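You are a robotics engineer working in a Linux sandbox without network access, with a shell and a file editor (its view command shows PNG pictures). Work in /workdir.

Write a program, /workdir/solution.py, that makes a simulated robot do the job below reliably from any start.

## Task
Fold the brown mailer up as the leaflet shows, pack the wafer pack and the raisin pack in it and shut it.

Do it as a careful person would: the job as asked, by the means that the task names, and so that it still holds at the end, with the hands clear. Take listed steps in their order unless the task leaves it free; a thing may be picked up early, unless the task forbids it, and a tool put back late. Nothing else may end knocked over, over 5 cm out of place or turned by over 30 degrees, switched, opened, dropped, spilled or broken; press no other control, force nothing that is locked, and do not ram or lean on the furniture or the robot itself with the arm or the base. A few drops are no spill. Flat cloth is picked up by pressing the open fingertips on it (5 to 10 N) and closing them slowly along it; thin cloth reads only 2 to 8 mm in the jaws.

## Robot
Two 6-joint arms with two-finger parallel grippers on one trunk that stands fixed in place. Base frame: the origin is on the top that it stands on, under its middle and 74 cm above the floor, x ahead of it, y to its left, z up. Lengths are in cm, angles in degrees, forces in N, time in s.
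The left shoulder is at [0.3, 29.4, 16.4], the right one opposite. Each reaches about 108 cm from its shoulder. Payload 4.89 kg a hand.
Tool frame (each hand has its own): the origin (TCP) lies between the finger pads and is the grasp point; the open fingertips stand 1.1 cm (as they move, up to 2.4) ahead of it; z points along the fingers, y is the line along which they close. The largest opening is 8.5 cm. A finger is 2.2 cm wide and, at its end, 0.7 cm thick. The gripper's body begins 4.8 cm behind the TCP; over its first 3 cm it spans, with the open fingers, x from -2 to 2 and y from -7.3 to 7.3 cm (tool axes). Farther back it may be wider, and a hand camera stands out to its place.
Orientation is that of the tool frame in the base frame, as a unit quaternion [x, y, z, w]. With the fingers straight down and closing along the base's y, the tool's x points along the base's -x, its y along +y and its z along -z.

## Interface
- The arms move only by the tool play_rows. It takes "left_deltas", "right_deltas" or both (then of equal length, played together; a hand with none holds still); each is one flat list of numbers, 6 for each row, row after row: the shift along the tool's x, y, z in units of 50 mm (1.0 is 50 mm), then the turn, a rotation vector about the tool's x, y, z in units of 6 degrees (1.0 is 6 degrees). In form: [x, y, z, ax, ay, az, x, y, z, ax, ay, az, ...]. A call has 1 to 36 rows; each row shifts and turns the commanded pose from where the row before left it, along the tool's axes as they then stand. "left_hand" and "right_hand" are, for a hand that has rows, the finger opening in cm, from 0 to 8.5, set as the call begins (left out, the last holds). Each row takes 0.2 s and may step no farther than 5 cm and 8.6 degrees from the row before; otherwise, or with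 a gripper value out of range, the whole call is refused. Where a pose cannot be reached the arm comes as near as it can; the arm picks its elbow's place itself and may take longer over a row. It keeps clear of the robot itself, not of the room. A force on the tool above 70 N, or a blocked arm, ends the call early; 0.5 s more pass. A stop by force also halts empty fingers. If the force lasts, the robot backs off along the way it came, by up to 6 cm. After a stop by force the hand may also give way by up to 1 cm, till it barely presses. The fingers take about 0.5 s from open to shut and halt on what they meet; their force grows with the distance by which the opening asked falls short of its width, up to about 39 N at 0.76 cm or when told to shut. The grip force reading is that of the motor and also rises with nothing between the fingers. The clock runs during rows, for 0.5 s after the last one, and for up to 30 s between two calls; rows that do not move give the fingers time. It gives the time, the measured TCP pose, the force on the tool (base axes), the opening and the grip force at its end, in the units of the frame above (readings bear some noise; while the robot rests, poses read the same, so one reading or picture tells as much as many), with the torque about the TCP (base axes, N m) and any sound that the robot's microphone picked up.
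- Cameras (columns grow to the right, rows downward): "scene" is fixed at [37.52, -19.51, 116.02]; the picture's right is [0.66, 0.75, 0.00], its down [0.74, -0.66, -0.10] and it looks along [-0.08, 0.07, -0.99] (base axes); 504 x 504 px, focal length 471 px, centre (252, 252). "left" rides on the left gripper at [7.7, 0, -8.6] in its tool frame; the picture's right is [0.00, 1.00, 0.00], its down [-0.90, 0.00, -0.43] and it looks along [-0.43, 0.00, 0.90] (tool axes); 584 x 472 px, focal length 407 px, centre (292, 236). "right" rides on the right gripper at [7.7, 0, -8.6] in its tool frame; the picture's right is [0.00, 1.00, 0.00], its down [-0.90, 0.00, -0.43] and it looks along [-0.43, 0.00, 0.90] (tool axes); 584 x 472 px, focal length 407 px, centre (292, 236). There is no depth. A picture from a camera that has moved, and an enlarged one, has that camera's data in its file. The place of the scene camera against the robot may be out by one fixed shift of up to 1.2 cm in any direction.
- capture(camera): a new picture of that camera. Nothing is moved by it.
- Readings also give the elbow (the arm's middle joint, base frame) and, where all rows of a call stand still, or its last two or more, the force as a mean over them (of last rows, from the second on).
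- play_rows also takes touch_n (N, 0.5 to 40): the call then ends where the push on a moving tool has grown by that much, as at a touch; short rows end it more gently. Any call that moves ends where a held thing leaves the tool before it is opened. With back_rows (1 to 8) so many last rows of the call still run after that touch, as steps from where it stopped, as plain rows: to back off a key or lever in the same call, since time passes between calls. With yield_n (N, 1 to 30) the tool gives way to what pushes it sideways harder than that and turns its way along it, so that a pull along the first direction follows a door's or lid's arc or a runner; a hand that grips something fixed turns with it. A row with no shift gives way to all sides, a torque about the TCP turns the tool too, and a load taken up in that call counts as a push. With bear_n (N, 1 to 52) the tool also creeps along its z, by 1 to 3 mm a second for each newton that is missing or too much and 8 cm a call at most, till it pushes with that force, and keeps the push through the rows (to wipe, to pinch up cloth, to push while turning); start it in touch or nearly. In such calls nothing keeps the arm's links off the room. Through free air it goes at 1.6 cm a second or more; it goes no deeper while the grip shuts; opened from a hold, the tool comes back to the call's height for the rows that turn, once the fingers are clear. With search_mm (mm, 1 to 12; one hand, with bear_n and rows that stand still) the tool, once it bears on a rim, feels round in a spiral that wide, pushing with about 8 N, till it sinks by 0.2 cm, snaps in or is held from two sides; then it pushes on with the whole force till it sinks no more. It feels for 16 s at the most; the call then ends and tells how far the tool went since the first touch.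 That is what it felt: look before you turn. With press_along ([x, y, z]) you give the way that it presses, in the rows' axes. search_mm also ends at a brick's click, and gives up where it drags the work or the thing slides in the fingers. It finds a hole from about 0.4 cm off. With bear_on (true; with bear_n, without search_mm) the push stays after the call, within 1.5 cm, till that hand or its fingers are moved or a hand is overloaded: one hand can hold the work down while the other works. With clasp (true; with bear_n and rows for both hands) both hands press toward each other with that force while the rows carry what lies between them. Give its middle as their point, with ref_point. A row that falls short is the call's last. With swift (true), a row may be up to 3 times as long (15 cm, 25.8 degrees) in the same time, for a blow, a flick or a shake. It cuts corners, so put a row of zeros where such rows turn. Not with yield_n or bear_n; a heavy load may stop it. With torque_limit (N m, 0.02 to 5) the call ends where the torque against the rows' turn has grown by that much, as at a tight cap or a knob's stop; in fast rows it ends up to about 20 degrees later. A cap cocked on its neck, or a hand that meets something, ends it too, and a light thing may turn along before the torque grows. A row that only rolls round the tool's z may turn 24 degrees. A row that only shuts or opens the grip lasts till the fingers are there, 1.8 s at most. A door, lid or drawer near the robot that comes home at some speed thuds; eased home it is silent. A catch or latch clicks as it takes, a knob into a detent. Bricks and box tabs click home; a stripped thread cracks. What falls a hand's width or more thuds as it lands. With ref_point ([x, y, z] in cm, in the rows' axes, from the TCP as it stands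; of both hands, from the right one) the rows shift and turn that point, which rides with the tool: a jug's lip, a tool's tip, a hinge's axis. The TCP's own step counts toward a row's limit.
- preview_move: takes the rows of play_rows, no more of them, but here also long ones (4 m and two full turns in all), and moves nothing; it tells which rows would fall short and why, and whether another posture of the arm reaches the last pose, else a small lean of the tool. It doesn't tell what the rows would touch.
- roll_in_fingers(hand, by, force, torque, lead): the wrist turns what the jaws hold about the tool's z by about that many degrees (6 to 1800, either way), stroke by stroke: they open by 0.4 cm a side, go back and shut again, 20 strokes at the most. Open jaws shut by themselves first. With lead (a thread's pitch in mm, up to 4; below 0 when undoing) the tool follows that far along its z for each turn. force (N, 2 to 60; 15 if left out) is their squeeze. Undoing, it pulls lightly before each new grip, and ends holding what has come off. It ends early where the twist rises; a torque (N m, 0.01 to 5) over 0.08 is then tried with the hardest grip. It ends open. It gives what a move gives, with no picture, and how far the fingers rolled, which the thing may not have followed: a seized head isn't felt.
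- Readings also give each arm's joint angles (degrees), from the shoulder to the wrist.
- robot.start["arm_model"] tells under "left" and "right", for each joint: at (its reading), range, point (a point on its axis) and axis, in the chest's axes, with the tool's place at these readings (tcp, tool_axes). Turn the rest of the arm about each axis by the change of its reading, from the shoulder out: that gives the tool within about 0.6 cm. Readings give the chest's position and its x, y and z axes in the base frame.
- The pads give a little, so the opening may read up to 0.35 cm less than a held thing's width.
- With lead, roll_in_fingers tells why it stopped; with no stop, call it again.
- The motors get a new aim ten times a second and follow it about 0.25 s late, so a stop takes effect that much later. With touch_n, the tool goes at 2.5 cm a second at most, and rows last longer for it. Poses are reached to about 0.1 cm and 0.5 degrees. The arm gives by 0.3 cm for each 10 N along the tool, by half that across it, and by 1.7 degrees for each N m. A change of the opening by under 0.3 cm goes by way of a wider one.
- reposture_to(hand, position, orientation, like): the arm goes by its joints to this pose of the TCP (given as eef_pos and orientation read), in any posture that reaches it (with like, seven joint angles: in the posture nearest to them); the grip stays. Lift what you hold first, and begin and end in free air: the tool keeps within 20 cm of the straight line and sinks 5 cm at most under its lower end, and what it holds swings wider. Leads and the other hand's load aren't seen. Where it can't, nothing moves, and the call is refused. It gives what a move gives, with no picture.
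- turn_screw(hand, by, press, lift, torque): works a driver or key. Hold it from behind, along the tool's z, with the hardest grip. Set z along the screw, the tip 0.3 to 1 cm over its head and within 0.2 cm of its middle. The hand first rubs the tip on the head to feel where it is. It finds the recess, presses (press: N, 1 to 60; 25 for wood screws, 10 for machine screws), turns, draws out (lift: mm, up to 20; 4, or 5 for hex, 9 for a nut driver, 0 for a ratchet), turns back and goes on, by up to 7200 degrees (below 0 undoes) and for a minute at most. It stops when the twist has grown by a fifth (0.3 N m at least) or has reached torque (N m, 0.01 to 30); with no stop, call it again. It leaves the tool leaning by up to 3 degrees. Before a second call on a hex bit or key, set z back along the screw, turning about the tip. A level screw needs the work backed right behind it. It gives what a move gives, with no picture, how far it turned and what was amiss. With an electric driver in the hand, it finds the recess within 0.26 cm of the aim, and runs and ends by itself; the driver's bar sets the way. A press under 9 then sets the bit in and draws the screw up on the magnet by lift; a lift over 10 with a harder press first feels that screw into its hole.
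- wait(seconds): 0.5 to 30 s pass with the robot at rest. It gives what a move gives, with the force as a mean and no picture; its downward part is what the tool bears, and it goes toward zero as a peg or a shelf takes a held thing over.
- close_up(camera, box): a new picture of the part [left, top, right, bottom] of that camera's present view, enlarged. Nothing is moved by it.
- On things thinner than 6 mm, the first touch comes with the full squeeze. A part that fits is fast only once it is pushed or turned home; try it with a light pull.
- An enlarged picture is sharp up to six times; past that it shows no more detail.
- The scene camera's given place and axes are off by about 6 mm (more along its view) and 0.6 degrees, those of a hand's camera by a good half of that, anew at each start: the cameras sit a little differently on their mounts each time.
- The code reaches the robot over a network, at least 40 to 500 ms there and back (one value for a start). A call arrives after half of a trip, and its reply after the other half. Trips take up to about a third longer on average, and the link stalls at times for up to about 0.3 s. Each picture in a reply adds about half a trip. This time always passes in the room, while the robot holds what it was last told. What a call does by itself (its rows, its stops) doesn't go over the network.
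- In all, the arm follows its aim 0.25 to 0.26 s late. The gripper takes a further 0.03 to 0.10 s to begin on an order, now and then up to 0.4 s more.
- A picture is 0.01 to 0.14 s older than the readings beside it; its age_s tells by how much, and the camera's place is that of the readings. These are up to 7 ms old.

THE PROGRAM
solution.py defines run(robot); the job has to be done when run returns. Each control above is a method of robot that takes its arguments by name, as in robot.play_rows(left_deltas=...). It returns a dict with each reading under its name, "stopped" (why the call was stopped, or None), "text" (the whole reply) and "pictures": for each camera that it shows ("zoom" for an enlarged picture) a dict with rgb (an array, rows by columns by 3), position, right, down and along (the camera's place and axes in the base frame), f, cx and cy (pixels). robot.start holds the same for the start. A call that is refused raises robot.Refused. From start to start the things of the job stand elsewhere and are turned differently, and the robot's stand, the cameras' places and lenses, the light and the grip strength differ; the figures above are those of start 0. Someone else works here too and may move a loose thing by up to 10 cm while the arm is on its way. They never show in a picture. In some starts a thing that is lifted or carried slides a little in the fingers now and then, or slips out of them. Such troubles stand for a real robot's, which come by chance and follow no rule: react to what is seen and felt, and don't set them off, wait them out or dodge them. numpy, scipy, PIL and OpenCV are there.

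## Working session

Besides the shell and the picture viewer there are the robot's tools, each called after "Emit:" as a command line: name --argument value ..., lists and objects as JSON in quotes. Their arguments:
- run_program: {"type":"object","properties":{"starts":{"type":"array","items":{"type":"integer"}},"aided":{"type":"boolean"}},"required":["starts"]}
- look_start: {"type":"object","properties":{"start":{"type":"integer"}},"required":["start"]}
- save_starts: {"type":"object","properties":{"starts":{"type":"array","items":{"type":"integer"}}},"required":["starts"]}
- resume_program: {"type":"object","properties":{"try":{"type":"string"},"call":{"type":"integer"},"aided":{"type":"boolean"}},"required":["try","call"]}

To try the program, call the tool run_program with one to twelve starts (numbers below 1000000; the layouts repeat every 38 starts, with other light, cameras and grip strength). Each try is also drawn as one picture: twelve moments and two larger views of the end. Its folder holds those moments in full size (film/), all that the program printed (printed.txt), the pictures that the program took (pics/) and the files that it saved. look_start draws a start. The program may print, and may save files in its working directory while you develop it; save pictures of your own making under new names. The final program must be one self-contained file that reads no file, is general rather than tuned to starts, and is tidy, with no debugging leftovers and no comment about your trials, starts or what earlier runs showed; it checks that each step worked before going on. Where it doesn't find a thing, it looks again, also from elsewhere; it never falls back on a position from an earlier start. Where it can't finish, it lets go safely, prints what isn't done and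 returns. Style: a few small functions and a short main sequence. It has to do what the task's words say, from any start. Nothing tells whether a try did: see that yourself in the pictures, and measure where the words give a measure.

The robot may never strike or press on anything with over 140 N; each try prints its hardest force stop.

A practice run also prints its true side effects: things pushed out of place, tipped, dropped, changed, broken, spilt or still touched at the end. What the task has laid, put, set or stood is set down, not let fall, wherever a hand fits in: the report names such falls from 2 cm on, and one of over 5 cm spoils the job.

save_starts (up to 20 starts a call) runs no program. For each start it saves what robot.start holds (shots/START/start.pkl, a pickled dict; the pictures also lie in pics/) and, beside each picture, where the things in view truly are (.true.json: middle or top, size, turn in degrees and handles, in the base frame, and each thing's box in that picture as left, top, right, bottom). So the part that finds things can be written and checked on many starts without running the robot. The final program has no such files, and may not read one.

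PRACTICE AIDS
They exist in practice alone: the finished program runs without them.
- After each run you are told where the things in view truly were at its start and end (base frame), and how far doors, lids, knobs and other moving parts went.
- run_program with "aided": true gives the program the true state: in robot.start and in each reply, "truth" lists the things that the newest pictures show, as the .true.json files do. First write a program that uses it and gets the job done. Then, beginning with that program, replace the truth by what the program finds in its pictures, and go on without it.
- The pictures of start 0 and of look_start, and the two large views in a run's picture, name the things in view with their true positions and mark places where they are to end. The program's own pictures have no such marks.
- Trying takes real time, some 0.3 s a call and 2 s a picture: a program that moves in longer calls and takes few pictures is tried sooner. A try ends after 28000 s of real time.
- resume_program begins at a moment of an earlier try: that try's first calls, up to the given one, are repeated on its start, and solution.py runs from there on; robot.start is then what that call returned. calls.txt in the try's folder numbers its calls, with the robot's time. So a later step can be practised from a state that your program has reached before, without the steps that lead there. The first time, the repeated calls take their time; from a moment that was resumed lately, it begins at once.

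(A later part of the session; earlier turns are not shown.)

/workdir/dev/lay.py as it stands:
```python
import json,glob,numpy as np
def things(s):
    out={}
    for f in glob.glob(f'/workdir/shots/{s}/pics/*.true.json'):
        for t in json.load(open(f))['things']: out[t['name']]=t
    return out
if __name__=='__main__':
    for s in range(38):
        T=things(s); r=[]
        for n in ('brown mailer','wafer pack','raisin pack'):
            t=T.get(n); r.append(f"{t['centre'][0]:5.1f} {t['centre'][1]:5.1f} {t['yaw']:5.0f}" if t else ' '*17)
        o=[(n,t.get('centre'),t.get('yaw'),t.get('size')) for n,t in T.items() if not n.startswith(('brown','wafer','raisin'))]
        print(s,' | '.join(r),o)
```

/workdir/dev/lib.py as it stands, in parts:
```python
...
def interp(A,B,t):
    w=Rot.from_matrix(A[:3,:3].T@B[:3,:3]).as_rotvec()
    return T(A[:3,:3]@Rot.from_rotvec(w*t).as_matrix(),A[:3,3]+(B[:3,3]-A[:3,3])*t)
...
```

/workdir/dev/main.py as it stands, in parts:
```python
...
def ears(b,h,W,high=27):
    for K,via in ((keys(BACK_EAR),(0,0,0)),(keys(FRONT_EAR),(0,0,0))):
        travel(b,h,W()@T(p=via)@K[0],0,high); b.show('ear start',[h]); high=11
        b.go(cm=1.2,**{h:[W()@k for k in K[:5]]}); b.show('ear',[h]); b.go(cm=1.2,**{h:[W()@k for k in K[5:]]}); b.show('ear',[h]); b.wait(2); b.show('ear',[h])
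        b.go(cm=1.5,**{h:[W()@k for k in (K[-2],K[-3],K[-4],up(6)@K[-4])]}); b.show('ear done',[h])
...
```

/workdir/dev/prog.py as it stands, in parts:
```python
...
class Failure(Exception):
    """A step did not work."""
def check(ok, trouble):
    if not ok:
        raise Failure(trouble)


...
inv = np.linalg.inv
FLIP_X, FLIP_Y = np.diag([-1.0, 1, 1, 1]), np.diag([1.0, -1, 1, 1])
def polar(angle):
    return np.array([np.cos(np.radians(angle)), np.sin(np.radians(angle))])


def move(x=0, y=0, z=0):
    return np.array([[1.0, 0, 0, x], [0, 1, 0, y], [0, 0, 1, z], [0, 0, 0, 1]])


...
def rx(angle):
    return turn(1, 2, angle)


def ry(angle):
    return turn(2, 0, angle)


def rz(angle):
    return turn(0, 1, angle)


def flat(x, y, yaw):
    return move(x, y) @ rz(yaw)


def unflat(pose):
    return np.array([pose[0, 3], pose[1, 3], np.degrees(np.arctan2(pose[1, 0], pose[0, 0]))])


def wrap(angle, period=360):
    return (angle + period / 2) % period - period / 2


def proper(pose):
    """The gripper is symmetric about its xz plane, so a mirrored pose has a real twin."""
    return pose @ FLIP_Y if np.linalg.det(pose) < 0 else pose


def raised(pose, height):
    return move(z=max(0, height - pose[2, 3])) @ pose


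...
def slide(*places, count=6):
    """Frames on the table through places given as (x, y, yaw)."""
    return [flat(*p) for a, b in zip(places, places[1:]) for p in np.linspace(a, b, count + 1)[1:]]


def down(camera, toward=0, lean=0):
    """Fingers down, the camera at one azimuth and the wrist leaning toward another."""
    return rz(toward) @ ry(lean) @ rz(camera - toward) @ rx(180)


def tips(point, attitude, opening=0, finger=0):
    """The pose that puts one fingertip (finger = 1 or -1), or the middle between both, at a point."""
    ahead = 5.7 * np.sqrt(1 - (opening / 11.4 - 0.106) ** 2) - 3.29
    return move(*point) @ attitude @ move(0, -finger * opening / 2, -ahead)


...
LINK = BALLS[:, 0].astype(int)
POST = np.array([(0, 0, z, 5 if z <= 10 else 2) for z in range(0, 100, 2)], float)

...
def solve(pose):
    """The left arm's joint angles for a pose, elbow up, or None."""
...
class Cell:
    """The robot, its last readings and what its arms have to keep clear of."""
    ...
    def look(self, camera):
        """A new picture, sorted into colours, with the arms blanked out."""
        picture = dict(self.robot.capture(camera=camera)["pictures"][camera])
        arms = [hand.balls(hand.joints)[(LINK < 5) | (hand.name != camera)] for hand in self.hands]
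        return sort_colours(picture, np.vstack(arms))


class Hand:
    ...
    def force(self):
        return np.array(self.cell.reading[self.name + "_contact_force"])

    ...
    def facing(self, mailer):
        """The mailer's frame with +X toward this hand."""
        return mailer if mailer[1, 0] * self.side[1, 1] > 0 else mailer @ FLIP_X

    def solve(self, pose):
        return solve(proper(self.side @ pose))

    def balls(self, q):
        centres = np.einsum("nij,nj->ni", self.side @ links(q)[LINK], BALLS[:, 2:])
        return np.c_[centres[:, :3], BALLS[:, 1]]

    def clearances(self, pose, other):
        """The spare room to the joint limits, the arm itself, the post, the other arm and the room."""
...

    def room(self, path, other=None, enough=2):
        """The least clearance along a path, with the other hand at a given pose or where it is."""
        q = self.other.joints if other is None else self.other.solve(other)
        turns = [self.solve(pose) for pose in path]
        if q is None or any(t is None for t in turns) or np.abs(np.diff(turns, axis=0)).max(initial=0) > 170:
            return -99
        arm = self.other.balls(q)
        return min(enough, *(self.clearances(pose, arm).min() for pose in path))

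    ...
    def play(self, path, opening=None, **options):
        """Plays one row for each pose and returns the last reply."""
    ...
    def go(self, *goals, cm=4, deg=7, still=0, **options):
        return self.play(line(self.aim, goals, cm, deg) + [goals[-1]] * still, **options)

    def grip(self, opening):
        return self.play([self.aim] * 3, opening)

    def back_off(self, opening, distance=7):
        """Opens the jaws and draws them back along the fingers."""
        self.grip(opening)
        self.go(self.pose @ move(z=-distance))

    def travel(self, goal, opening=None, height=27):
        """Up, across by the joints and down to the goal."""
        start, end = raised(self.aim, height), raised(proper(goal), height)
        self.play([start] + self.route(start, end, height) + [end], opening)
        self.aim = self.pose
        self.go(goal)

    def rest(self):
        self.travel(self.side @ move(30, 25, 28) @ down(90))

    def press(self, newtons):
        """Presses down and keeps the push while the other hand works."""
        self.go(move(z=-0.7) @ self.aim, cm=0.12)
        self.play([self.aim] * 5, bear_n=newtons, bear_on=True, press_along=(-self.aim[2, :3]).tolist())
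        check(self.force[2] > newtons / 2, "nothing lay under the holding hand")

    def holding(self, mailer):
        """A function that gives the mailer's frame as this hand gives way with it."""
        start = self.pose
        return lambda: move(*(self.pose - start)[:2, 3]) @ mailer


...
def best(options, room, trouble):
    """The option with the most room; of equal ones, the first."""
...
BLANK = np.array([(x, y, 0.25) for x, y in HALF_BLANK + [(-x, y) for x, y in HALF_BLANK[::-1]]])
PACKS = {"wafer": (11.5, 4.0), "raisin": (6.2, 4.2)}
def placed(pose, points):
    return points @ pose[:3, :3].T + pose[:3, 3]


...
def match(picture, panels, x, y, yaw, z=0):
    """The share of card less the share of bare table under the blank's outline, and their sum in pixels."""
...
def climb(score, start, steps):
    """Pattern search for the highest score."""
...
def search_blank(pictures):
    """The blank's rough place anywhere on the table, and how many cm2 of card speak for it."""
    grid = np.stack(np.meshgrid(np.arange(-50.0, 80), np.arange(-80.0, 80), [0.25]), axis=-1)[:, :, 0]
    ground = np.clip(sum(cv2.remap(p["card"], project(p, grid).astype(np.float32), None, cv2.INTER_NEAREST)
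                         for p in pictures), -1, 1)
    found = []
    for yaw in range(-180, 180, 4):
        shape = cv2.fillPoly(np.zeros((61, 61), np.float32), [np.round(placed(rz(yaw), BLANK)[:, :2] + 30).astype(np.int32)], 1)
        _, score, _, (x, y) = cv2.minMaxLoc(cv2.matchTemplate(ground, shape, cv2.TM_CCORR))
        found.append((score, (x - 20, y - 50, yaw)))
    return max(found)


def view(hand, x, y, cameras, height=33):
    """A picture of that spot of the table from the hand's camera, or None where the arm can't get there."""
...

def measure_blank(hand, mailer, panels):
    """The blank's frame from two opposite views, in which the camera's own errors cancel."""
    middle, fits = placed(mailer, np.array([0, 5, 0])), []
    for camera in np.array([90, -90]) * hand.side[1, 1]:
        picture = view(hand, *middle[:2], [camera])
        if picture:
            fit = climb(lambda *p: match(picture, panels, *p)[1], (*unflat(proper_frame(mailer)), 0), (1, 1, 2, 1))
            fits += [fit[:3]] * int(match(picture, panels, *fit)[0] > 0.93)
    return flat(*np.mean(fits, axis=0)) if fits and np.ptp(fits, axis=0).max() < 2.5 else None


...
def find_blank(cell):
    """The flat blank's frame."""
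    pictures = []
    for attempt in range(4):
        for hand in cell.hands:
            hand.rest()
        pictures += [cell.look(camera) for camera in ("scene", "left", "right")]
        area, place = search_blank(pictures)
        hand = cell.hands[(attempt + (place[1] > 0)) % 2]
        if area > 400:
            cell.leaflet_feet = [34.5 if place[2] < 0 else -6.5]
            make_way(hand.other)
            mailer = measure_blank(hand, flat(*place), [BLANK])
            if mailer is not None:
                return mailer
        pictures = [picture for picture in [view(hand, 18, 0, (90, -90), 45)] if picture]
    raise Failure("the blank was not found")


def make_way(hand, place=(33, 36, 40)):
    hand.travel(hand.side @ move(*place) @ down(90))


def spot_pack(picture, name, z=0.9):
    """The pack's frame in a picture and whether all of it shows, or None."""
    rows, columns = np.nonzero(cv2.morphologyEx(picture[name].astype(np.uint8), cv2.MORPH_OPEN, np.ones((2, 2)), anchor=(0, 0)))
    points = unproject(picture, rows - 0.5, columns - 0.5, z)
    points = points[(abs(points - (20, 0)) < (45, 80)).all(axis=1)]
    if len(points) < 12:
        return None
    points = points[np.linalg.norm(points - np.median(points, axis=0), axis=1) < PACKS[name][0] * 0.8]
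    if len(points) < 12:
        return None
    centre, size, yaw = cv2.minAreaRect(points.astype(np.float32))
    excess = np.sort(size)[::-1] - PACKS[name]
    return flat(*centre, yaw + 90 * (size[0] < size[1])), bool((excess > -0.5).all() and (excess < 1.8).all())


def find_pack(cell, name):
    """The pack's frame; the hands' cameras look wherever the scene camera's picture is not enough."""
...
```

```bash
cd /workdir; python - <<'E'
s=open('dev/prog.py').read()
i=s.index("def measure_blank")
j=s.index("def spot_pack")
s=s[:i]+'''def panels(front=0, flap=0):
    """The blank's outline, in three parts, with the front wall and the tuck flap at these angles."""
    y = BLANK[:, 1]
    return [BLANK[(y >= -5.85) & (y <= 22.89)], placed(move(y=-5.65) @ rx(-front) @ move(y=5.65), BLANK[y <= -5.85]),
            placed(move(y=22.89) @ rx(flap) @ move(y=-22.89), BLANK[y >= 22.89])]


def fit(picture, shape, place):
    """The (x, y, yaw, z) near a place at which the shape covers most card."""
    return climb(lambda *p: match(picture, shape, *p)[1], (*place, 0)[:4], (1, 1, 2, 1))


def measure_blank(hand, place, shape):
    """The blank's place from two opposite views, in which the camera's own errors cancel, or None."""
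    hand.other.make_way()
    fits = []
    for camera in np.array([90, -90]) * hand.side[1, 1]:
        picture = view(hand, *(flat(*place) @ move(y=5))[:2, 3], [camera])
        found = picture and fit(picture, shape, place)
        if not picture or match(picture, shape, *found)[0] < 0.92:
            return None
        fits.append(found[:3])
    return np.mean(fits, axis=0) if np.ptp(fits, axis=0).max() < 2.5 else None


def find_blank(cell, shape, place=None):
    """The blank's frame, looked for first where it is expected."""
    for attempt in range(5):
        if place is None:
            for hand in cell.hands:
                hand.rest()
            pictures = [cell.look(camera) for camera in ("scene", "left", "right")]
            pictures.append(attempt and view(cell.hands[attempt % 2], 18, 0, (90, -90), 45))
            place = search_blank([picture for picture in pictures if picture])
        place = measure_blank(cell.hands[(attempt + int(place[1] > 0)) % 2], place, shape)
        if place is not None:
            return flat(*place)
    raise Failure("the blank was not found")


'''+s[j:]
s=s.replace('''    """The blank's rough place anywhere on the table, and how many cm2 of card speak for it."""''','''    """The blank's rough place, as (x, y, yaw), anywhere on the table."""''').replace("    return max(found)\n","    return max(found)[1]\n")
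s=s.replace("make_way(hand.other)\n        picture = view(hand, x, y, np.roll","hand.other.make_way()\n        picture = view(hand, x, y, np.roll")
s=s.replace('''    def press(self, newtons):''','''    def make_way(self, other_path=()):
        """Goes high and aside, to where the other hand has most room for that path."""
        poses = [(self.side @ pose,) for pose in ASIDE]
        pose, = best(poses, lambda pose: self.other.room(other_path, pose), "the arms are in each other's way")
        if np.abs(self.aim - proper(pose)).max() > 0.5:
            self.travel(pose, height=32)

    def press(self, newtons):''')
s=s.replace('''        turns = [self.solve(pose) for pose in path]
        if q is None or any(t is None for t in turns) or np.abs(np.diff(turns, axis=0)).max(initial=0) > 170:
            return -99
        arm = self.other.balls(q)
        return min(enough, *(self.clearances(pose, arm).min() for pose in path))''','''        turns = [self.solve(pose) for pose in path]
        if any(t is None for t in [q] + turns) or any(abs(a[5] - b[5]) > 170 for a, b in zip(turns, turns[1:])):
            return -99
        arm = self.other.balls(q)
        return min([2] + [self.clearances(pose, arm).min() for pose in path])''').replace("def room(self, path, other=None, enough=2):","def room(self, path, other=None):")
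s=s.replace('''POST = np.array''','''ASIDE = [move(x, y, z) @ down(90) for x, y, z in ((34, 36, 36), (38, 30, 58), (34, 48, 58), (25, 53, 58), (30, 18, 58))]
POST = np.array''')
s+='''

# ---------------------------------------------------------------- moving the packs

def grasps(name, boxed):
    """Tool poses in the pack's frame, each with the width between the jaws; those for the box lean less."""
    length, width = PACKS[name]
    sides = [(0, width), (180, width)] * (name == "wafer" or not boxed) + [(90, length), (-90, length)] * (length < 7)
    for lean in (8,) if boxed and name == "raisin" else (0, 15, 30, -12) if boxed else (0, 15, 30, -15, 42):
        for camera, span in sides:
            yield tips((0, 0, 0.45 + 1.1 * abs(polar(lean)[1])), down(camera, camera + 180, lean), span), span


def plan_carry(cell, name, pack, goals, boxed):
    """The hand, grasp, jaw span and the pack's frames on the way to one of the goals, each a list of places."""
    start = unflat(pack)
    options = []
    for hand in cell.hands if start[1] > 0 else cell.hands[::-1]:
        for (grasp, span), places, half_turn in itertools.product(grasps(name, boxed), goals, (0, 1)):
            spin = wrap(places[-1][2] - start[2], 180)
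            yaw = start[2] + spin - half_turn * 180 * np.sign(spin)
            way = slide(start, *[(x, y, yaw) for x, y, _ in places], count=5)
            options.append((hand, grasp, span, [pack] + [move(z=3) @ frame for frame in way] + way[-1:]))

    def room(hand, grasp, span, way):
        path = [pack @ grasp @ move(z=-11)] + [frame @ grasp for frame in way]
        if hand.room(path[:2], hand.other.side @ ASIDE[2]) < -9:
            return -99
        return max(hand.room(path, hand.other.side @ pose) for pose in ASIDE)
    return best(options, room, f"no way to take the {name} pack")


def pick(cell, name, goals, boxed):
    """Takes hold of the pack; returns the hand, the grasp, the jaw span and the pack's frames on its way."""
    pack = find_pack(cell, name)
    for _ in range(5):
        cell.width = max(cell.width, abs(pack[1, 3]) + 8)
        hand, grasp, span, way = plan_carry(cell, name, pack, goals, boxed)
        hand.other.make_way([frame @ grasp for frame in way])
        hand.travel(pack @ grasp @ move(z=-11), 8.5, 30 if len(cell.box) else 14)
        seen = spot_pack(cell.look(hand.name), name)
        if not seen or not seen[1]:
            hand.make_way()
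            pack = find_pack(cell, name)
            continue
        change = unflat(seen[0]) - unflat(pack)
        pack = flat(*unflat(pack) + (*change[:2], wrap(change[2], 180)))
        if np.linalg.norm(change[:2]) < 3.5 and abs(wrap(change[2], 180)) < 12:
            hand.go(pack @ grasp @ move(z=-3))
            if not hand.go(pack @ grasp, cm=0.5, touch_n=5)["stopped"]:
                hand.grip(span - 0.7)
                if abs(hand.opening - span) < 0.5:
                    return hand, grasp, span, way[1:]
            hand.back_off(8.5, 11)
    raise Failure(f"the {name} pack could not be taken")


def carry(hand, span, poses):
    """Moves the held pack and tells whether it is still between the jaws."""
    hand.go(*poses, cm=3, deg=6)
    return abs(hand.opening - span) < 0.5


def set_down(hand, pose, span):
    hand.go(move(z=1) @ pose, cm=2)
    hand.go(move(z=-0.4) @ pose, cm=0.25, touch_n=3)
    return abs(hand.opening - span) < 0.5


def park(cell, name, side):
    """Sets the pack down beside the working area."""
    goals = [[(26, 27 * side, 0)] * via + [(x, 45 * side, 0)] for via in (0, 1) for x in (27, 22)]
    for _ in range(3):
        hand, grasp, span, way = pick(cell, name, goals, False)
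        kept = carry(hand, span, [move(z=3) @ hand.aim] + [frame @ grasp for frame in way[:-1]])
        kept = kept and set_down(hand, way[-1] @ grasp, span)
        hand.back_off(min(span + 2, 8.5))
        if kept:
            return
    raise Failure(f"the {name} pack could not be moved aside")


def in_the_way(name, pack, frames):
    """Whether the blank, at any of these frames, comes near the pack."""
    length, width = PACKS[name]
    rim = placed(pack, np.array([(x * length, y * width, 0) for x in np.linspace(-0.5, 0.5, 5) for y in (-0.5, 0.5)]))
    outline = BLANK[:, :2].astype(np.float32)
    return any(cv2.pointPolygonTest(outline, point, True) > -3
               for frame in frames for point in placed(inv(frame), rim)[:, :2].tolist())


# ---------------------------------------------------------------- lifting flaps

HINGE = np.array([0, 0.2])


class Flap:
    """A flat panel beyond a crease. The crease's frame has its x along the panel; camera is 1 or -1."""

    def __init__(self, crease, length, camera):
        self.crease, self.length, self.camera = crease, length, camera

    def at(self, point, lean=6, opening=5, tip=1):
        """Jaws across the crease, with the outer fingertip (1), the inner one (-1) or their middle (0) at (x, z)."""
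        return self.crease @ tips((point[0], 0, point[1]), down(90 * self.camera, 0, lean), opening, tip * self.camera)

    def under(self, angle, hinge=HINGE):
        """The outer pad under the panel's edge, with the panel at that angle."""
        return self.at(hinge + 0.15 * polar(angle - 90) + self.length * polar(angle) - 2.2 * polar(max(angle, 85)), 5)

    def pinch(self, angle=90):
        return self.at(HINGE + (self.length - 2.6) * polar(angle), 90 - angle, 0.3, 0)


def land(hand, flap, height):
    """Sets the outer fingertip on the table just beyond the flap's edge and returns its (x, z)."""
    x = flap.length + 0.5
    hand.travel(flap.at((x, 1.2)), 5, height)
    for _ in range(5):
        hand.go(flap.at((x, 0.7)))
        if not hand.go(flap.at((x, -0.3)), cm=0.12, touch_n=3)["stopped"]:
            return x, 0.02
        z = (hand.pose - flap.at((x, 0)))[2, 3]
        if z < 0.18:
            return x, z - 0.06
        hand.go(flap.at((x, 0.7)))
        x += 0.4
    raise Failure("no edge was felt")


def scoop(hand, flap, height):
    """Presses a pad against the flap's edge, lifts it so, and gets the pad under it. Moves the crease to where it is felt."""
    outward, stiffness, wanted = flap.crease[:3, 0], 21, 16
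    for _ in range(3):
        x, z = land(hand, flap, height)
        hand.go(flap.at((x, z)))
        hand.go(flap.at((x - 1.8, z)), cm=0.15, touch_n=8)
        x, height, push = outward @ (hand.aim - flap.at((0, 0)))[:3, 3], 1, 0
        for _ in range(5):
            x -= min(0.5, (wanted + 1 - push) / stiffness)
            hand.go(flap.at((x, z)), cm=0.2, still=2)
            push = hand.force @ outward
            if push > wanted - 1.5 or (hand.pose - flap.at((x, z)))[2, 3] > 0.26:
                break
        if push < wanted - 1.5:
            continue
        give = push / stiffness
        flap.crease = flap.crease @ move(x + give - flap.length)

        def arc(angle, beyond):
            return flap.at((0, z + 0.18) + (flap.length + beyond) * polar(angle) + 0.12 * polar(angle - 90))
        hand.play([arc(a, -np.interp(a, (0, 10, 30, 68), (give, give + 0.12, give + 0.12, 0.7 * give)))
                   for a in (*range(2, 20, 3), *range(20, 69, 6))])
        lifted = np.linalg.norm(hand.force) > 3
        hand.go(arc(66, 0.8), arc(45, 1.3), arc(20, 1.1), *[flap.under(25)] * int(lifted), cm=1.5)
        if lifted:
            return
    raise Failure("a flap could not be lifted")


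def take(hand, flap):
    """Raises the flap on the pad under it and pinches it upright."""
    hand.go(*[flap.under(angle) for angle in (37, 50, 62, 74, 85, 62)], flap.pinch(), cm=1.3)
    hand.grip(0)
    check(hand.opening > 0.1, "the jaws missed a flap")


def hold_pose(x, y, camera, lean):
    """Both open fingertips on the flat card."""
    return tips((x, y, 0.3 + 1.1 * polar(lean)[1]), down(camera, camera, lean), 8.5)


def hold(hand, mailer, pose, height=27, opening=8.5):
    hand.travel(move(z=0.5) @ mailer @ pose, opening, height)
    hand.press(40)
    return hand.holding(mailer)


# ---------------------------------------------------------------- bringing the blank to its place

def plan_drag(near, mailer, places):
    """How to pinch the blank and drag it through the places: the room for it, the hold, the flap and the blank's frames."""
    far, side = near.other, near.side
    mirrored = side @ mailer @ (FLIP_X if side[1, 1] < 0 else np.eye(4))
    frames = [side @ frame for frame in [mirrored] + slide(unflat(mirrored), *places)]
    if mailer[0, 1] > 0:
        holds = [hold_pose(x, y, camera, lean) for y in (10, 15, 4) for x in (0, 5, -5) for camera in (-90, 0, 180) for lean in (20, 35)]
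        flaps = [Flap(frames[0] @ flat(x, 22.89, 90), 5.66, camera) for x in (0, -3, 3) for camera in (1, -1)]
    else:
        holds = [hold_pose(x, y, 180, lean) for x in (-4, -7) for y in (6, 2, -2) for lean in (20, 32)]
        flaps = [Flap(frames[0] @ flat(x, -5.65, -90), 6.22, 1) for x in (6, 3)]
    dragging = {flap: near.room(drag_path(flap, frames), far.side @ ASIDE[0]) for flap in flaps}

    def room(pose, flap):
        return min(dragging[flap], far.room([frames[0] @ pose], side @ ASIDE[0]),
                   near.room([flap.at((flap.length + 0.5, 0)), flap.pinch()], frames[0] @ pose))
    return (*best(itertools.product(holds, flaps), room, "no way to take hold of the blank"), frames)


def drag_path(flap, frames):
    """The tuck flap stays upright, so that the wrist passes between post and arm; the front wall leans as it likes to."""
    return [frame @ inv(frames[0]) @ flap.pinch(90 if len(frames) > 7 else 54) for frame in frames]


def nudge(cell, mailer):
    """Draws the blank toward the middle of the table with two fingertips."""
    spot = mailer @ move(y=14 if mailer[0, 1] > 0 else -2)
    way = np.array([18 if mailer[0, 1] > 0 else 26, np.clip(spot[1, 3], -12, 12)]) - spot[:2, 3]
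    poses = [spot @ hold_pose(0, 0, camera, lean) for lean in (0, 20) for camera in (0, 180, -90, 90)]
    hand, pose = best(itertools.product(cell.hands, poses), lambda hand, pose: hand.room(
        [pose, move(*1.5 * way) @ pose], hand.other.side @ ASIDE[0]), "the blank is out of reach")
    hand.other.make_way()
    hand.travel(move(z=0.5) @ pose, 8.5, 12)
    hand.press(15)
    hand.go(move(*1.5 * way) @ hand.aim, cm=1)


def drag_blank(cell, near, shape, mailer, places, packs):
    """Clears the packs from its way, pinches the blank by one end and drags it through the places."""
    far = near.other
    for attempt in range(5):
        mailer = find_blank(cell, shape, unflat(mailer)) if attempt else mailer
        before = fit(cell.look("scene"), shape, unflat(mailer))
        for name in [name for name in packs if in_the_way(name, packs[name], swept(near, mailer, places))]:
            park(cell, name, np.sign(packs.pop(name)[1, 3]))
        try:
            pose, flap, frames = plan_drag(near, mailer, places)
        except Failure:
            nudge(cell, mailer)
            continue
        near.make_way()
        hold(far, frames[0], pose, 14)
        if attempt > 2 or (abs(fit(cell.look("scene"), shape, before) - before)[:3] < (1.2, 1.2, 3)).all():
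            break
    else:
        raise Failure("the blank could not be brought within reach")
    drawn = flap.crease
    scoop(near, flap, 14)
    take(near, flap)
    frames[0] = flap.crease @ inv(drawn) @ frames[0]
    path = drag_path(flap, frames)
    near.go(path[0], cm=1, deg=5)
    far.make_way()
    near.go(*path, cm=1.5, deg=4)
    near.back_off(4, 5)
    return unflat(near.side @ flat(*places[-1]) @ (FLIP_X if near.side[1, 1] < 0 else np.eye(4)))


def swept(near, mailer, places):
    """The blank's frames on its way through the places and on to where its second side is folded."""
    x, y, yaw = unflat(mailer)
    start = (x, y, yaw) if near.side[1, 1] > 0 else (x, -y, wrap(180 - yaw))
    return [near.side @ frame for frame in slide(start, *places) + [flat(27, -6, 90)]]


def fetch(cell):
    """Brings the blank beside the post, lid to the rear and front wall half raised.

    Returns the hand on that side, the blank's frame, and whether the tuck flap is still flat.
    """
    mailer = find_blank(cell, panels())
    packs = {name: find_pack(cell, name) for name in PACKS}
    backwards = mailer[0, 1] > 0
    cell.leaflet_feet = [34.5 if backwards else -6.5]
    hands = cell.hands if mailer[1, 3] > 0 else cell.hands[::-1]
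    if backwards:
        near, places = hands[0], [(21, 19, 87)]
        place = drag_blank(cell, near, panels(), mailer, [(8, 1, -50), (9.5, -6, 0), (13, 2, 45), (19, 19, 88)], packs)
        mailer = find_blank(cell, panels(flap=50), place)
    else:
        places = [(27, 16, 84)]
        near = min(hands, key=lambda hand: sum(in_the_way(*pack, swept(hand, mailer, places)) for pack in packs.items()))
    place = drag_blank(cell, near, panels(flap=50 * backwards), mailer, places, packs)
    mailer = find_blank(cell, panels(50, 50 * backwards), place)
    check((abs(unflat(mailer) - place) < (2, 2, 5)).all(), "the blank did not follow the hand")
    return near, near.facing(mailer), not backwards


# ---------------------------------------------------------------- front and back wall

def pusher(crease, camera, lean, angle, radius=4.8):
    """Shut fingers against the outside of a wall that stands at that angle."""
    half = 1.1 if camera == 0 else 0.7
    x, z = HINGE + radius * polar(angle) + (0.15 + half * abs(polar(angle + lean)[1])) * polar(angle - 90)
    return crease @ tips((x, 0, z), down(camera, 0, lean))


def overbend(hand, crease, camera, leans, start):
    """Bends a wall so far past upright that it springs back to upright. crease() is its crease's frame."""
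    def at(angle):
        return pusher(crease(), camera, np.interp(angle, (100, 135), leans), angle)
    angle = top = 156
    hand.go(*[at(a) for a in (55, 70, 85, 100, 115, 130, 140) if a >= start], cm=1.2)
    for _ in range(5):
        hand.go(at(angle), cm=0.3, still=3)
        short = np.degrees((inv(crease()) @ (hand.pose - at(top)))[[0, 2], 3] @ polar(top - 90) / 4.8)
        if short < 1.4 or np.linalg.norm(hand.force) > 40:
            break
        angle += min(5, short + 1)
    check(short < 6 and np.linalg.norm(hand.force) > 2, "a wall could not be bent over")
    hand.cell.wait(2)
    hand.go(*[at(a) for a in (145, 130, 115, 100, 85, 70)], cm=1.5)


def raise_back_wall(hand, mailer, flap_is_flat):
    """Lifts the lid by the tuck flap, and with it the back wall, then bends the wall over from behind."""
    hand.make_way()
    held = hold(hand.other, mailer, hold_pose(-3.5, -2.5, -90, 35), 16)
    flap = Flap(held() @ flat(-3, 22.89, 90), 5.66, -1)
    if flap_is_flat:
        scoop(hand, flap, 16)
    else:
        hand.travel(flap.under(25), 5, 16)
    take(hand, flap)

    def lifted(angle):
        return move(*mailer[:3, :3] @ (0, *17.24 * (polar(angle) - (1, 0)))) @ flap.pinch()

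    def behind(y, z, lean):
        return held() @ tips((-5, y, z), down(90, 90, lean))
    hand.go(*map(lifted, (10, 20, 35, 55, 75, 88, 100, 108)), cm=1.5)
    hand.cell.wait(3)
    hand.go(*map(lifted, (88, 75, 65)), cm=2)
    check(hand.opening > 0.1, "the lid slipped from the jaws")
    hand.back_off(5)
    hand.travel(behind(26, 9, 12), 0, 26)
    hand.go(behind(24, 4.5, 12), behind(18, 4.5, 5), behind(10, 4.5, 0), cm=2)
    overbend(hand, lambda: held() @ flat(-5, 5.65, 90), 0, (0, 30), 100)
    hand.go(behind(19, 4.5, 0), behind(24, 9, 12), behind(24, 26, 12))
    return held()


def raise_front_wall(hand, mailer):
    held = hold(hand.other, mailer, hold_pose(-16.5, 0, 180, 20))
    hand.travel(pusher(held() @ flat(-2, -5.65, -90), 90, 20, 25, 7), 0, 30)
    overbend(hand, lambda: held() @ flat(-2, -5.65, -90), 90, (20, 20), 55)
    hand.go(move(z=10) @ hand.aim)
    return held()


# ---------------------------------------------------------------- ears and side walls

# The shut fingertips' x, y, z; the wrist's lean outward and to the front; the camera's azimuth.
BACK_EAR = [(14.7, 11, 1.8, 38, 10, 0), (12.9, 11, 1.5, 43, 9, 0), (13.0, 7.8, 1.5, 45, 6, 0), (13.3, 6.2, 1.7, 46, 8, 0),
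            (13.1, 4.2, 1.9, 45, 18, -12), (12.0, 2.6, 2.1, 36, 26, -40), (10.4, 1.9, 2.2, 24, 26, -70),
            (8.8, 1.9, 2.2, 18, 25, -90), (7.3, 2.5, 2.2, 18, 23, -90), (6.4, 3.8, 2.2, 18, 22, -90)]
FRONT_EAR = [(10.6, -10.6, 1.3, 5, 24, -90), (11.0, -8.8, 1.3, 5, 24, -90), (12.8, -6.9, 1.3, 10, 20, -90),
             (13.3, -4.8, 1.4, 16, 14, -90), (12.4, -2.8, 1.6, 20, 6, -90), (10.2, -2.0, 2.4, 20, 0, -90),
             (9, -1.9, 3, 18, -2, -90), (7.5, -2.3, 3, 17, -4, -90), (6.6, -3.3, 3, 17, -6, -90)]
# The outer and the inner wall's angles while they rise on one pad.
RISE = [(0, 37), (0, 50), (4, 65), (15, 85), (32, 102), (50, 120), (70, 140), (84, 154)]
# The inner fingertip's x and z and the wrist's lean while it rolls the inner wall down.
CURL = [(19.5, 13, 10), (19.3, 8.3, 10), (15.2, 8.6, 10), (10.6, 9.8, 15), (7.7, 8.6, 22), (6.9, 7.3, 25), (6.6, 5.8, 15), (7.0, 4.7, 5)]
FLOOR_HOLD = tips((-6.5, -1, 0.9), rx(12) @ ry(-25) @ down(-90))
WALL_HOLD = tips((-9, 0.3, 2.2), down(90, -90, 30))


def fold_ears(hand, held):
    for keys, height in ((BACK_EAR, 27), (FRONT_EAR, 11)):
        path = [tips((x, y, z), rx(front) @ ry(out) @ down(camera)) for x, y, z, out, front, camera in keys]
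        hand.travel(held() @ path[0], 0, height)
        for part in path[1:5], path[5:]:
            hand.go(*[held() @ pose for pose in part], cm=1.2)
        hand.cell.wait(2)
        hand.go(*[held() @ pose for pose in (path[-2], path[-3], path[-4], move(z=6) @ path[-4])], cm=1.5)


def roll_side(hand, held):
    """Raises the outer wall and rolls the inner wall over the ears. Returns held() moved to where the wall was felt."""
    flap = Flap(held() @ move(16.31, -0.2), 6.17, -1)
    drawn = flap.crease
    scoop(hand, flap, 14)

    def felt():
        return held() @ inv(drawn) @ flap.crease

    def wall(y=-0.7):
        return Flap(felt() @ move(y=y), 6.17, -1)
    hand.go(*[wall(-0.2).under(inner, HINGE + (9.33, 0) + 6.98 * polar(outer)) for outer, inner in RISE], cm=0.9)
    hand.cell.wait(1)
    hand.go(*[wall().at(point, 5) for point in ((9, 13), (14, 14.5), (21, 14))], cm=2)
    hand.go(*[wall().at((x, z), lean, 4.3, -1) for x, z, lean in CURL[:2]], opening=4.3)
    for part in CURL[2:4], CURL[4:]:
        hand.go(*[wall().at((x, z), lean, 4.3, -1) for x, z, lean in part], cm=0.8)
    for opening, z in (3.2, 4.2), (2.2, 3.9), (1.4, 3.7), (0, 3.6):
        hand.go(wall().at((9.05, z), 0, opening, 0), cm=0.3, opening=opening)
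    check(0.7 < hand.opening < 1.5, "a side wall did not roll over its ears")
    return felt


def seat_tabs(hand, held):
    """Pushes the doubled wall down and pinches it by turns until its tabs click into the floor."""
    def at(z):
        return held() @ tips((9, 3, z), down(-90, -90, 36))
    hand.grip(2)
    hand.go(at(3.2), cm=0.8, deg=5)
    heard, z = hand.grip(0)["text"] + hand.grip(1.05)["text"], 2.4
    for _ in range(12):
        if "click" not in heard:
            heard = hand.go(at(z), cm=0.2)["text"]
            if hand.force[2] < 30 or "click" in heard:
                z -= 0.4
            else:
                heard, z = hand.grip(0)["text"] + hand.grip(1.05)["text"], z - 0.15
    hand.go(at(3.5), cm=0.5, opening=3)
    hand.go(at(3.5) @ move(z=-7))
    check("click" in heard, "a side wall's tabs did not click home")


def fold_side(hand, held):
    fold_ears(hand, held)
    held = roll_side(hand, held)
    seat_tabs(hand, held)
    return held()


def take_over(hand, mailer):
    """This hand pinches the finished side wall at the mailer's +X, and the other one lets go."""
    pose = mailer @ FLIP_X @ WALL_HOLD
    hand.travel(pose @ move(z=-7), 4, 14)
    hand.go(pose)
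    hand.grip(0)
    check(0.7 < hand.opening < 1.3, "the jaws missed a side wall")
    if hand.other.opening > 0.2:
        hand.other.back_off(3)
    hand.other.rest()


def slide_box(hand, place, newtons=25):
    """The hand that pinches a side wall slides the box to the other hand's place for it, and holds it down."""
    mailer = hand.other.side @ flat(*place)
    if hand.force[2] > 8:
        hand.go(move(z=0.03 * hand.force[2]) @ hand.aim, cm=0.3, still=2)
    hand.aim = hand.pose
    hand.go(mailer @ WALL_HOLD, cm=2, deg=4)
    check(hand.opening > 0.7, "the box slipped from the jaws")
    if newtons:
        hand.press(newtons)
    return hand.holding(mailer)


# ---------------------------------------------------------------- the lid

# The middle between the fingertips, across the open lid and out of its plane, while a wing is folded.
WING = [(16, -3.2), (11.9, -3.2), (12, -1.2), (11.7, 0.7), (10.5, 2.3), (8.4, 3.2), (6.5, 3.3), (5.5, 2.5)]
BRACE = move(8.85, 0, 6.9) @ down(0, 0, 24) @ move(1.1) @ tips((0, 0, 0), np.eye(4), 8.5)


def lid(mailer, slope):
    """The frame of the lid, with its origin on the hinge, when it stands so far above level."""
    return mailer @ move(0, 5.65, HINGE[1]) @ rx(84) @ move(y=6.28) @ rx(96 - slope)


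def fold_wing(hand, held):
    """Folds a wing flat onto the lid, from where it springs back to square."""
    frame = lid(held(), 114)

    def at(x, out, opening=5):
        return frame @ tips((x, 4.9, out - opening / 2), rz(112) @ rx(-90), opening)
    hand.travel(at(*WING[0]), 5)
    hand.go(*[at(*key) for key in WING[1:]], cm=1)
    for opening in 3, 1.5, 0.8:
        hand.go(at(5.3, opening / 2 + 0.15, opening), cm=0.5, opening=opening)
    hand.cell.wait(2)
    hand.go(*[at(*key) for key in (*WING[:4:-1], (13, 3.2))], cm=0.8, opening=5)


def fold_tuck_flap(hand, held):
    crease = lid(held(), 116) @ move(4.5, 10.96)

    def at(angle, out=1.2):
        return crease @ rx(angle) @ tips((0, out, 0), rx(90))
    hand.travel(at(0, 8), 7, 30)
    hand.go(at(0))
    hand.grip(0)
    check(hand.opening > 0.1, "the jaws missed the tuck flap")
    hand.go(*map(at, (20, 40, 60, 80, 100, 112)), cm=1.5)
    hand.cell.wait(2)
    hand.go(*map(at, (100, 85, 65)), cm=1.5)
    hand.grip(3.4)
    hand.go(at(65, 7.5), move(z=8) @ at(65, 7.5))


def straddle(mailer, slope, lag):
    """One fingertip on the lid and one on the flap, bent past square; the tool lags behind the lid. Also gives the opening."""
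    opening = 3.2 * polar(105)[1] / polar(lag)[0]
    corner = lid(mailer, slope) @ move(2, 11.11, -0.15)
    return corner @ tips((0, *3.2 * polar(105)), rx(90 - lag), opening, 1), opening


def shut(hand, mailer):
    """The other hand braces a side wall's rim; this one swings the lid down with the flap held in, and presses it home."""
    def pressing(slope, steepness=90):
        return lid(mailer, slope) @ tips((2, 7.2, -0.15), rx(90 + slope - steepness), 4.4, -1)
    hand.make_way()
    hand.other.travel(move(z=0.5) @ mailer @ FLIP_X @ BRACE, 8.5)
    hand.other.press(30)
    pose, opening = straddle(mailer, 116, 5)
    hand.travel(pose @ move(z=-6), opening, 30)
    hand.go(pose, cm=1)
    for slope, lag in (95, 5), (75, 15), (55, 25), (35, 35), (18, 45):
        pose, opening = straddle(mailer, slope, lag)
        hand.go(straddle(mailer, slope + 9, lag - 5)[0], pose, cm=1.2, opening=opening)
    hand.go(pressing(14, 75), pressing(10), cm=0.7, deg=5)
    hand.go(pressing(-0.5), cm=0.4, still=5)
    hand.go(move(z=4) @ hand.aim, cm=0.8)


# ---------------------------------------------------------------- packing

def look_into(hand, mailer, name):
    """The pack's place in the box's frame, or None where it isn't seen there."""
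    seen = spot_pack(hand.cell.look(hand.name), name, 1.2)
    place = seen and (inv(mailer) @ seen[0])[:2, 3]
    return place if seen and (abs(place) < (7, 5)).all() else None


def put_in(cell, mailer, name, y, slid):
    """Brings the pack in over a side wall, sets it down at y and slides it back from there."""
    def place(x, y):
        return (*(mailer @ move(x, y))[:2, 3], unflat(mailer)[2])
    for _ in range(3):
        side = np.sign((inv(mailer) @ find_pack(cell, name))[0, 3])
        hand, grasp, span, way = pick(cell, name, [[place(20 * side, -4), place(0, -4)]], True)
        over, spot = way[-1] @ grasp, move(*mailer[:2, 1] * (y + 4), 0.3) @ way[-1] @ grasp
        poses = [move(z=3) @ hand.aim] + [frame @ grasp for frame in way[:5]] + [move(z=9) @ way[4] @ move(z=-3) @ grasp]
        if carry(hand, span, poses + [move(z=9) @ over, move(z=8.5) @ spot]) and set_down(hand, spot, span):
            hand.go(move(*mailer[:2, 1] * slid, 0.1) @ hand.aim, cm=0.5)
        hand.grip(span + 0.8)
        hand.go(raised(hand.aim, 10), raised(over, 12))
        if look_into(hand, mailer, name) is not None:
            return hand
    raise Failure(f"the {name} pack is not in the box")


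def push_back(hand, mailer):
    """Pushes the wafer pack to the back of the box, where the open jaws don't fit."""
    def at(y, z):
        return mailer @ tips((0, y, z), down(-90, 90, 5))
    hand.travel(at(-3.7, 9), 0, 27)
    hand.go(at(-3.7, 0.9), cm=2)
    hand.go(at(-0.7, 0.9), at(-2.5, 2), cm=0.7)
    hand.go(at(-3.7, 10))


def pack_box(cell, mailer):
    cell.box = np.c_[placed(mailer, np.array([(x, y, z) for x in (-5, 0, 5) for y, z in ((0, 2), (7, 10), (9, 16))])), [6] * 9]
    for hand in cell.hands:
        hand.make_way()
    push_back(put_in(cell, mailer, "wafer", 0, 0), mailer)
    put_in(cell, mailer, "raisin", -2.7, 0.9)


# ---------------------------------------------------------------- the job

def fold_box(near, mailer, flap_is_flat):
    """Folds the walls, the sides and the lid's flaps; returns the box's frame, with +X toward the far hand."""
    far, x = near.other, 27 if flap_is_flat else 22
    mailer = raise_front_wall(near, raise_back_wall(near, mailer, flap_is_flat)) @ FLIP_X
    far.rest()
    take_over(far, fold_side(far, hold(near, mailer, FLOOR_HOLD, opening=0)))
    fold_side(near, slide_box(far, (x, -16, 89)))
    near.rest()
    held = slide_box(far, (x, -7, 50))
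    fold_wing(near, held)
    take_over(near, held())
    held = slide_box(near, (x, -7, 50))
    fold_wing(far, held)
    fold_tuck_flap(far, held)
    far.make_way()
    mailer = slide_box(near, (min(x, 25), 4, 65), 0)()
    near.back_off(3)
    return mailer


def run(robot):
    cell = Cell(robot)
    near, mailer, flap_is_flat = fetch(cell)
    mailer = fold_box(near, mailer, flap_is_flat)
    pack_box(cell, mailer if np.linalg.det(mailer) > 0 else mailer @ FLIP_X)
    shut(near.other, mailer)
    for hand in near.other, near:
        hand.make_way()
'''
open('dev/prog.py','w').write(s)
E
cat > dev/mock.py <<'E'
"""kinematic dry run: python dev/mock.py starts..."""
import sys,pickle,time,copy,traceback,json,os; sys.path.insert(0,'/workdir/dev')
import prog
from prog import *
from lay import things
EXTRA=json.load(open('/workdir/dev/extra.json')) if os.path.exists('/workdir/dev/extra.json') else {}
def where():
    st=[f.name for f in traceback.extract_stack() if f.filename.endswith('prog.py')]
    return '>'.join([n for n in st if n not in('run','play','go','fold_box','fold_side','<lambda>')][-3:])
class Robot:
    def __init__(s,n):
        s.start=pickle.load(open(f'/workdir/shots/{n}/start.pkl','rb')); s.r={k:v for k,v in s.start.items() if k!='pictures'}; s.t=0; s.calls=0; s.low={}
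        T=things(n); s.P={k:flat(*T[k+' pack']['centre'][:2],T[k+' pack']['yaw']) if k+' pack' in T else flat(*EXTRA.get(f'{n}{k}',(18,36*(1 if (k=='raisin')==(T['brown mailer']['yaw']>0) else -1),30))) for k in PACKS}
        s.M=flat(*T['brown mailer']['centre'][:2],T['brown mailer']['yaw']); s.leaf=T.get('mailer leaflet'); s.q={}; s.log=[]
    def wait(s,seconds): s.t+=seconds+0.3; return s.r
    def play_rows(s,**k):
        h='left' if 'left_deltas' in k else 'right'; hand=s.cell.hands[h=='right']; R=np.reshape(k[h+'_deltas'],(-1,6)); P=hand.pose; s.t+=0.2*len(R)+0.8; s.calls+=1
        assert len(R)<=36 and np.linalg.norm(R[:,:3],axis=1).max()<=1 and np.linalg.norm(R[:,3:],axis=1).max()<=8.6/6
        oth=hand.other.balls(hand.other.joints); w=where(); feet=s.cell.leaflet_feet; q0=hand.joints
        for r in R:
            D=move(*r[:3]*5); D[:3,:3]=Rotation.from_rotvec(r[3:]*6,degrees=True).as_matrix(); P=P@D
            c=hand.clearances(P,oth); q=hand.solve(P)
            if q is None: print('UNREACHABLE',w); raise SystemExit
            if abs(q-q0).max()>100: c[0]=-50
            q0=q
            if s.leaf:
                B=hand.balls(q); L=placed(inv(flat(*s.leaf['centre'][:2],s.leaf['yaw'])),B[:,:3]); c[4]=(np.max([(0.5*L[:,2]-(L[:,1]+9.65))/1.12,L[:,2]-26.5,abs(L[:,0])-21],axis=0)-B[:,3]).min()
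            for i,n in enumerate('lim self post other leaf wall box low'.split()):
                if c[i]<-0.3 and s.calls>6: s.low[(w,h[0],n)]=min(s.low.get((w,h[0],n),9),c[i])
        s.r=dict(s.r,text='click',stopped=None); s.r[h+'_eef_pos']=P[:3,3]; s.r[h+'_orientation']=Rotation.from_matrix(P[:3,:3]).as_quat(); s.r[h+'_contact_force']=[0,0,0]
        if h+'_hand' in k: s.r[h+'_opening']=k[h+'_hand']+(0.7 if 'pick' in w else 0) or (0 if 'hold>travel' in w else 0.9)
        return s.r
def dry(n,verbose=False):
    R=Robot(n); saved=dict(vars(prog)); init=Cell.__init__; look=Cell.look
    def ini(s,r): init(s,r); R.cell=s
    Cell.__init__=ini; Cell.look=lambda s,c:{'cam':c}
    def chk(ok,t):
        if not ok and any(w in t for w in('reach','way','view')): raise Failure(t)
    prog.check=chk; prog.search_blank=lambda p:unflat(R.M); prog.fit=lambda p,s,pl:np.r_[unflat(R.M),0]; prog.match=lambda *a:(1,1)
    prog.spot_pack=lambda p,name,z=0:(R.P[name],True)
    def scoop(hand,flap,height):
        hand.travel(flap.at((flap.length+0.5,1.2)),5,height); hand.go(flap.at((flap.length-0.7,0))); hand.go(flap.at(flap.length*polar(68))); hand.go(flap.under(25)); R.t+=14
    prog.scoop=scoop
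    def drag(*a,**k):
        p=saved['drag_blank'](*a,**k); R.M=flat(*p); R.log.append('drag '+a[1].name[0]); return p
    prog.drag_blank=drag
    def nudge(cell,m):
        saved['nudge'](cell,m); spot=m@move(y=14 if m[0,1]>0 else -2); way=np.array([18 if m[0,1]>0 else 26,np.clip(spot[1,3],-12,12)])-spot[:2,3]; R.M=move(*0.9*way)@R.M; R.log.append('nudge')
    prog.nudge=nudge
    def pick(cell,name,goals,boxed):
        r=saved['pick'](cell,name,goals,boxed); R.P[name]=r[3][-1]; R.log.append(f"{name[0]}{'B' if boxed else 'P'}:{r[0].name[0]}{np.degrees(np.arccos(-r[1][2,2])):.0f}"); return r
    prog.pick=pick
    t=time.time()
    try: prog.run(R); end='ok'
    except Failure as e: end='FAIL '+str(e)+' @'+'>'.join(f.name for f in traceback.extract_tb(e.__traceback__)[2:])
    vars(prog).update(saved); Cell.__init__=init; Cell.look=look
    print(n,end,f'{R.t:.0f}s {R.calls} calls cpu {time.time()-t:.0f}',' '.join(R.log),'|',' '.join(f'{w}:{h}:{k}={v:.1f}' for (w,h,k),v in R.low.items()),flush=True)
if __name__=='__main__':
    for n in sys.argv[1:]: dry(int(n))
E
python dev/mock.py 5 0 27
```

```text
5 FAIL a pose is out of the right arm's reach @fold_box>raise_back_wall>scoop>travel>route>chk 130s 51 calls cpu 4 wP:r15 drag r | 
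0 FAIL a pose is out of the right arm's reach @fold_box>raise_back_wall>scoop>travel>route>chk 104s 37 calls cpu 1 drag r | 
27 FAIL the blank could not be brought within reach @fetch>drag>drag_blank 251s 93 calls cpu 27 wP:l30 rP:r30 nudge nudge nudge nudge nudge | 
```

```bash
cd /workdir; ls; ls dev; wc -l dev/*.py; cat solution.py
```

```text
dev
pics
runs
shots
solution.py
start0
__pycache__
body.py
fold.py
geo.py
lay.py
lib.py
main.py
mock.py
plan.py
prog.py
seq.py
sheet.py
top.py
   25 dev/body.py
   41 dev/fold.py
   96 dev/geo.py
   13 dev/lay.py
  170 dev/lib.py
  188 dev/main.py
   59 dev/mock.py
   49 dev/plan.py
 1086 dev/prog.py
   32 dev/seq.py
    8 dev/sheet.py
   25 dev/top.py
 1792 total
import sys; sys.path.insert(0,'/workdir/dev')
from main import *
def run(robot):
    b=Bot(robot); b.show('start'); A,B='left','right'
    S=flat(25,-4,115); W=mir(S,B); h=B
    b.go(cm=0.7,deg=5,**{h:[on_lid(W,14,75,4.4),on_lid(W,10,90,4.4)]}); b.show('let flap go',[h])
    for e in (6,3,0,-3): b.go(cm=0.4,**{h:on_lid(W,e,90,4.4)}); b.show(f'e {e}',[h])
    b.wait(2); b.shift(h,(0,0,3),cm=0.5); b.show('shut'); b.wait(5); b.show('later')
    travel(b,B,rest(B)); sync(b,A); b.shift(A,(0,0,5)); b.show('free'); travel(b,A,rest(A)); b.wait(10)
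    b.show('end')
    robot.close_up(camera='scene',box=[170,170,340,340])
```

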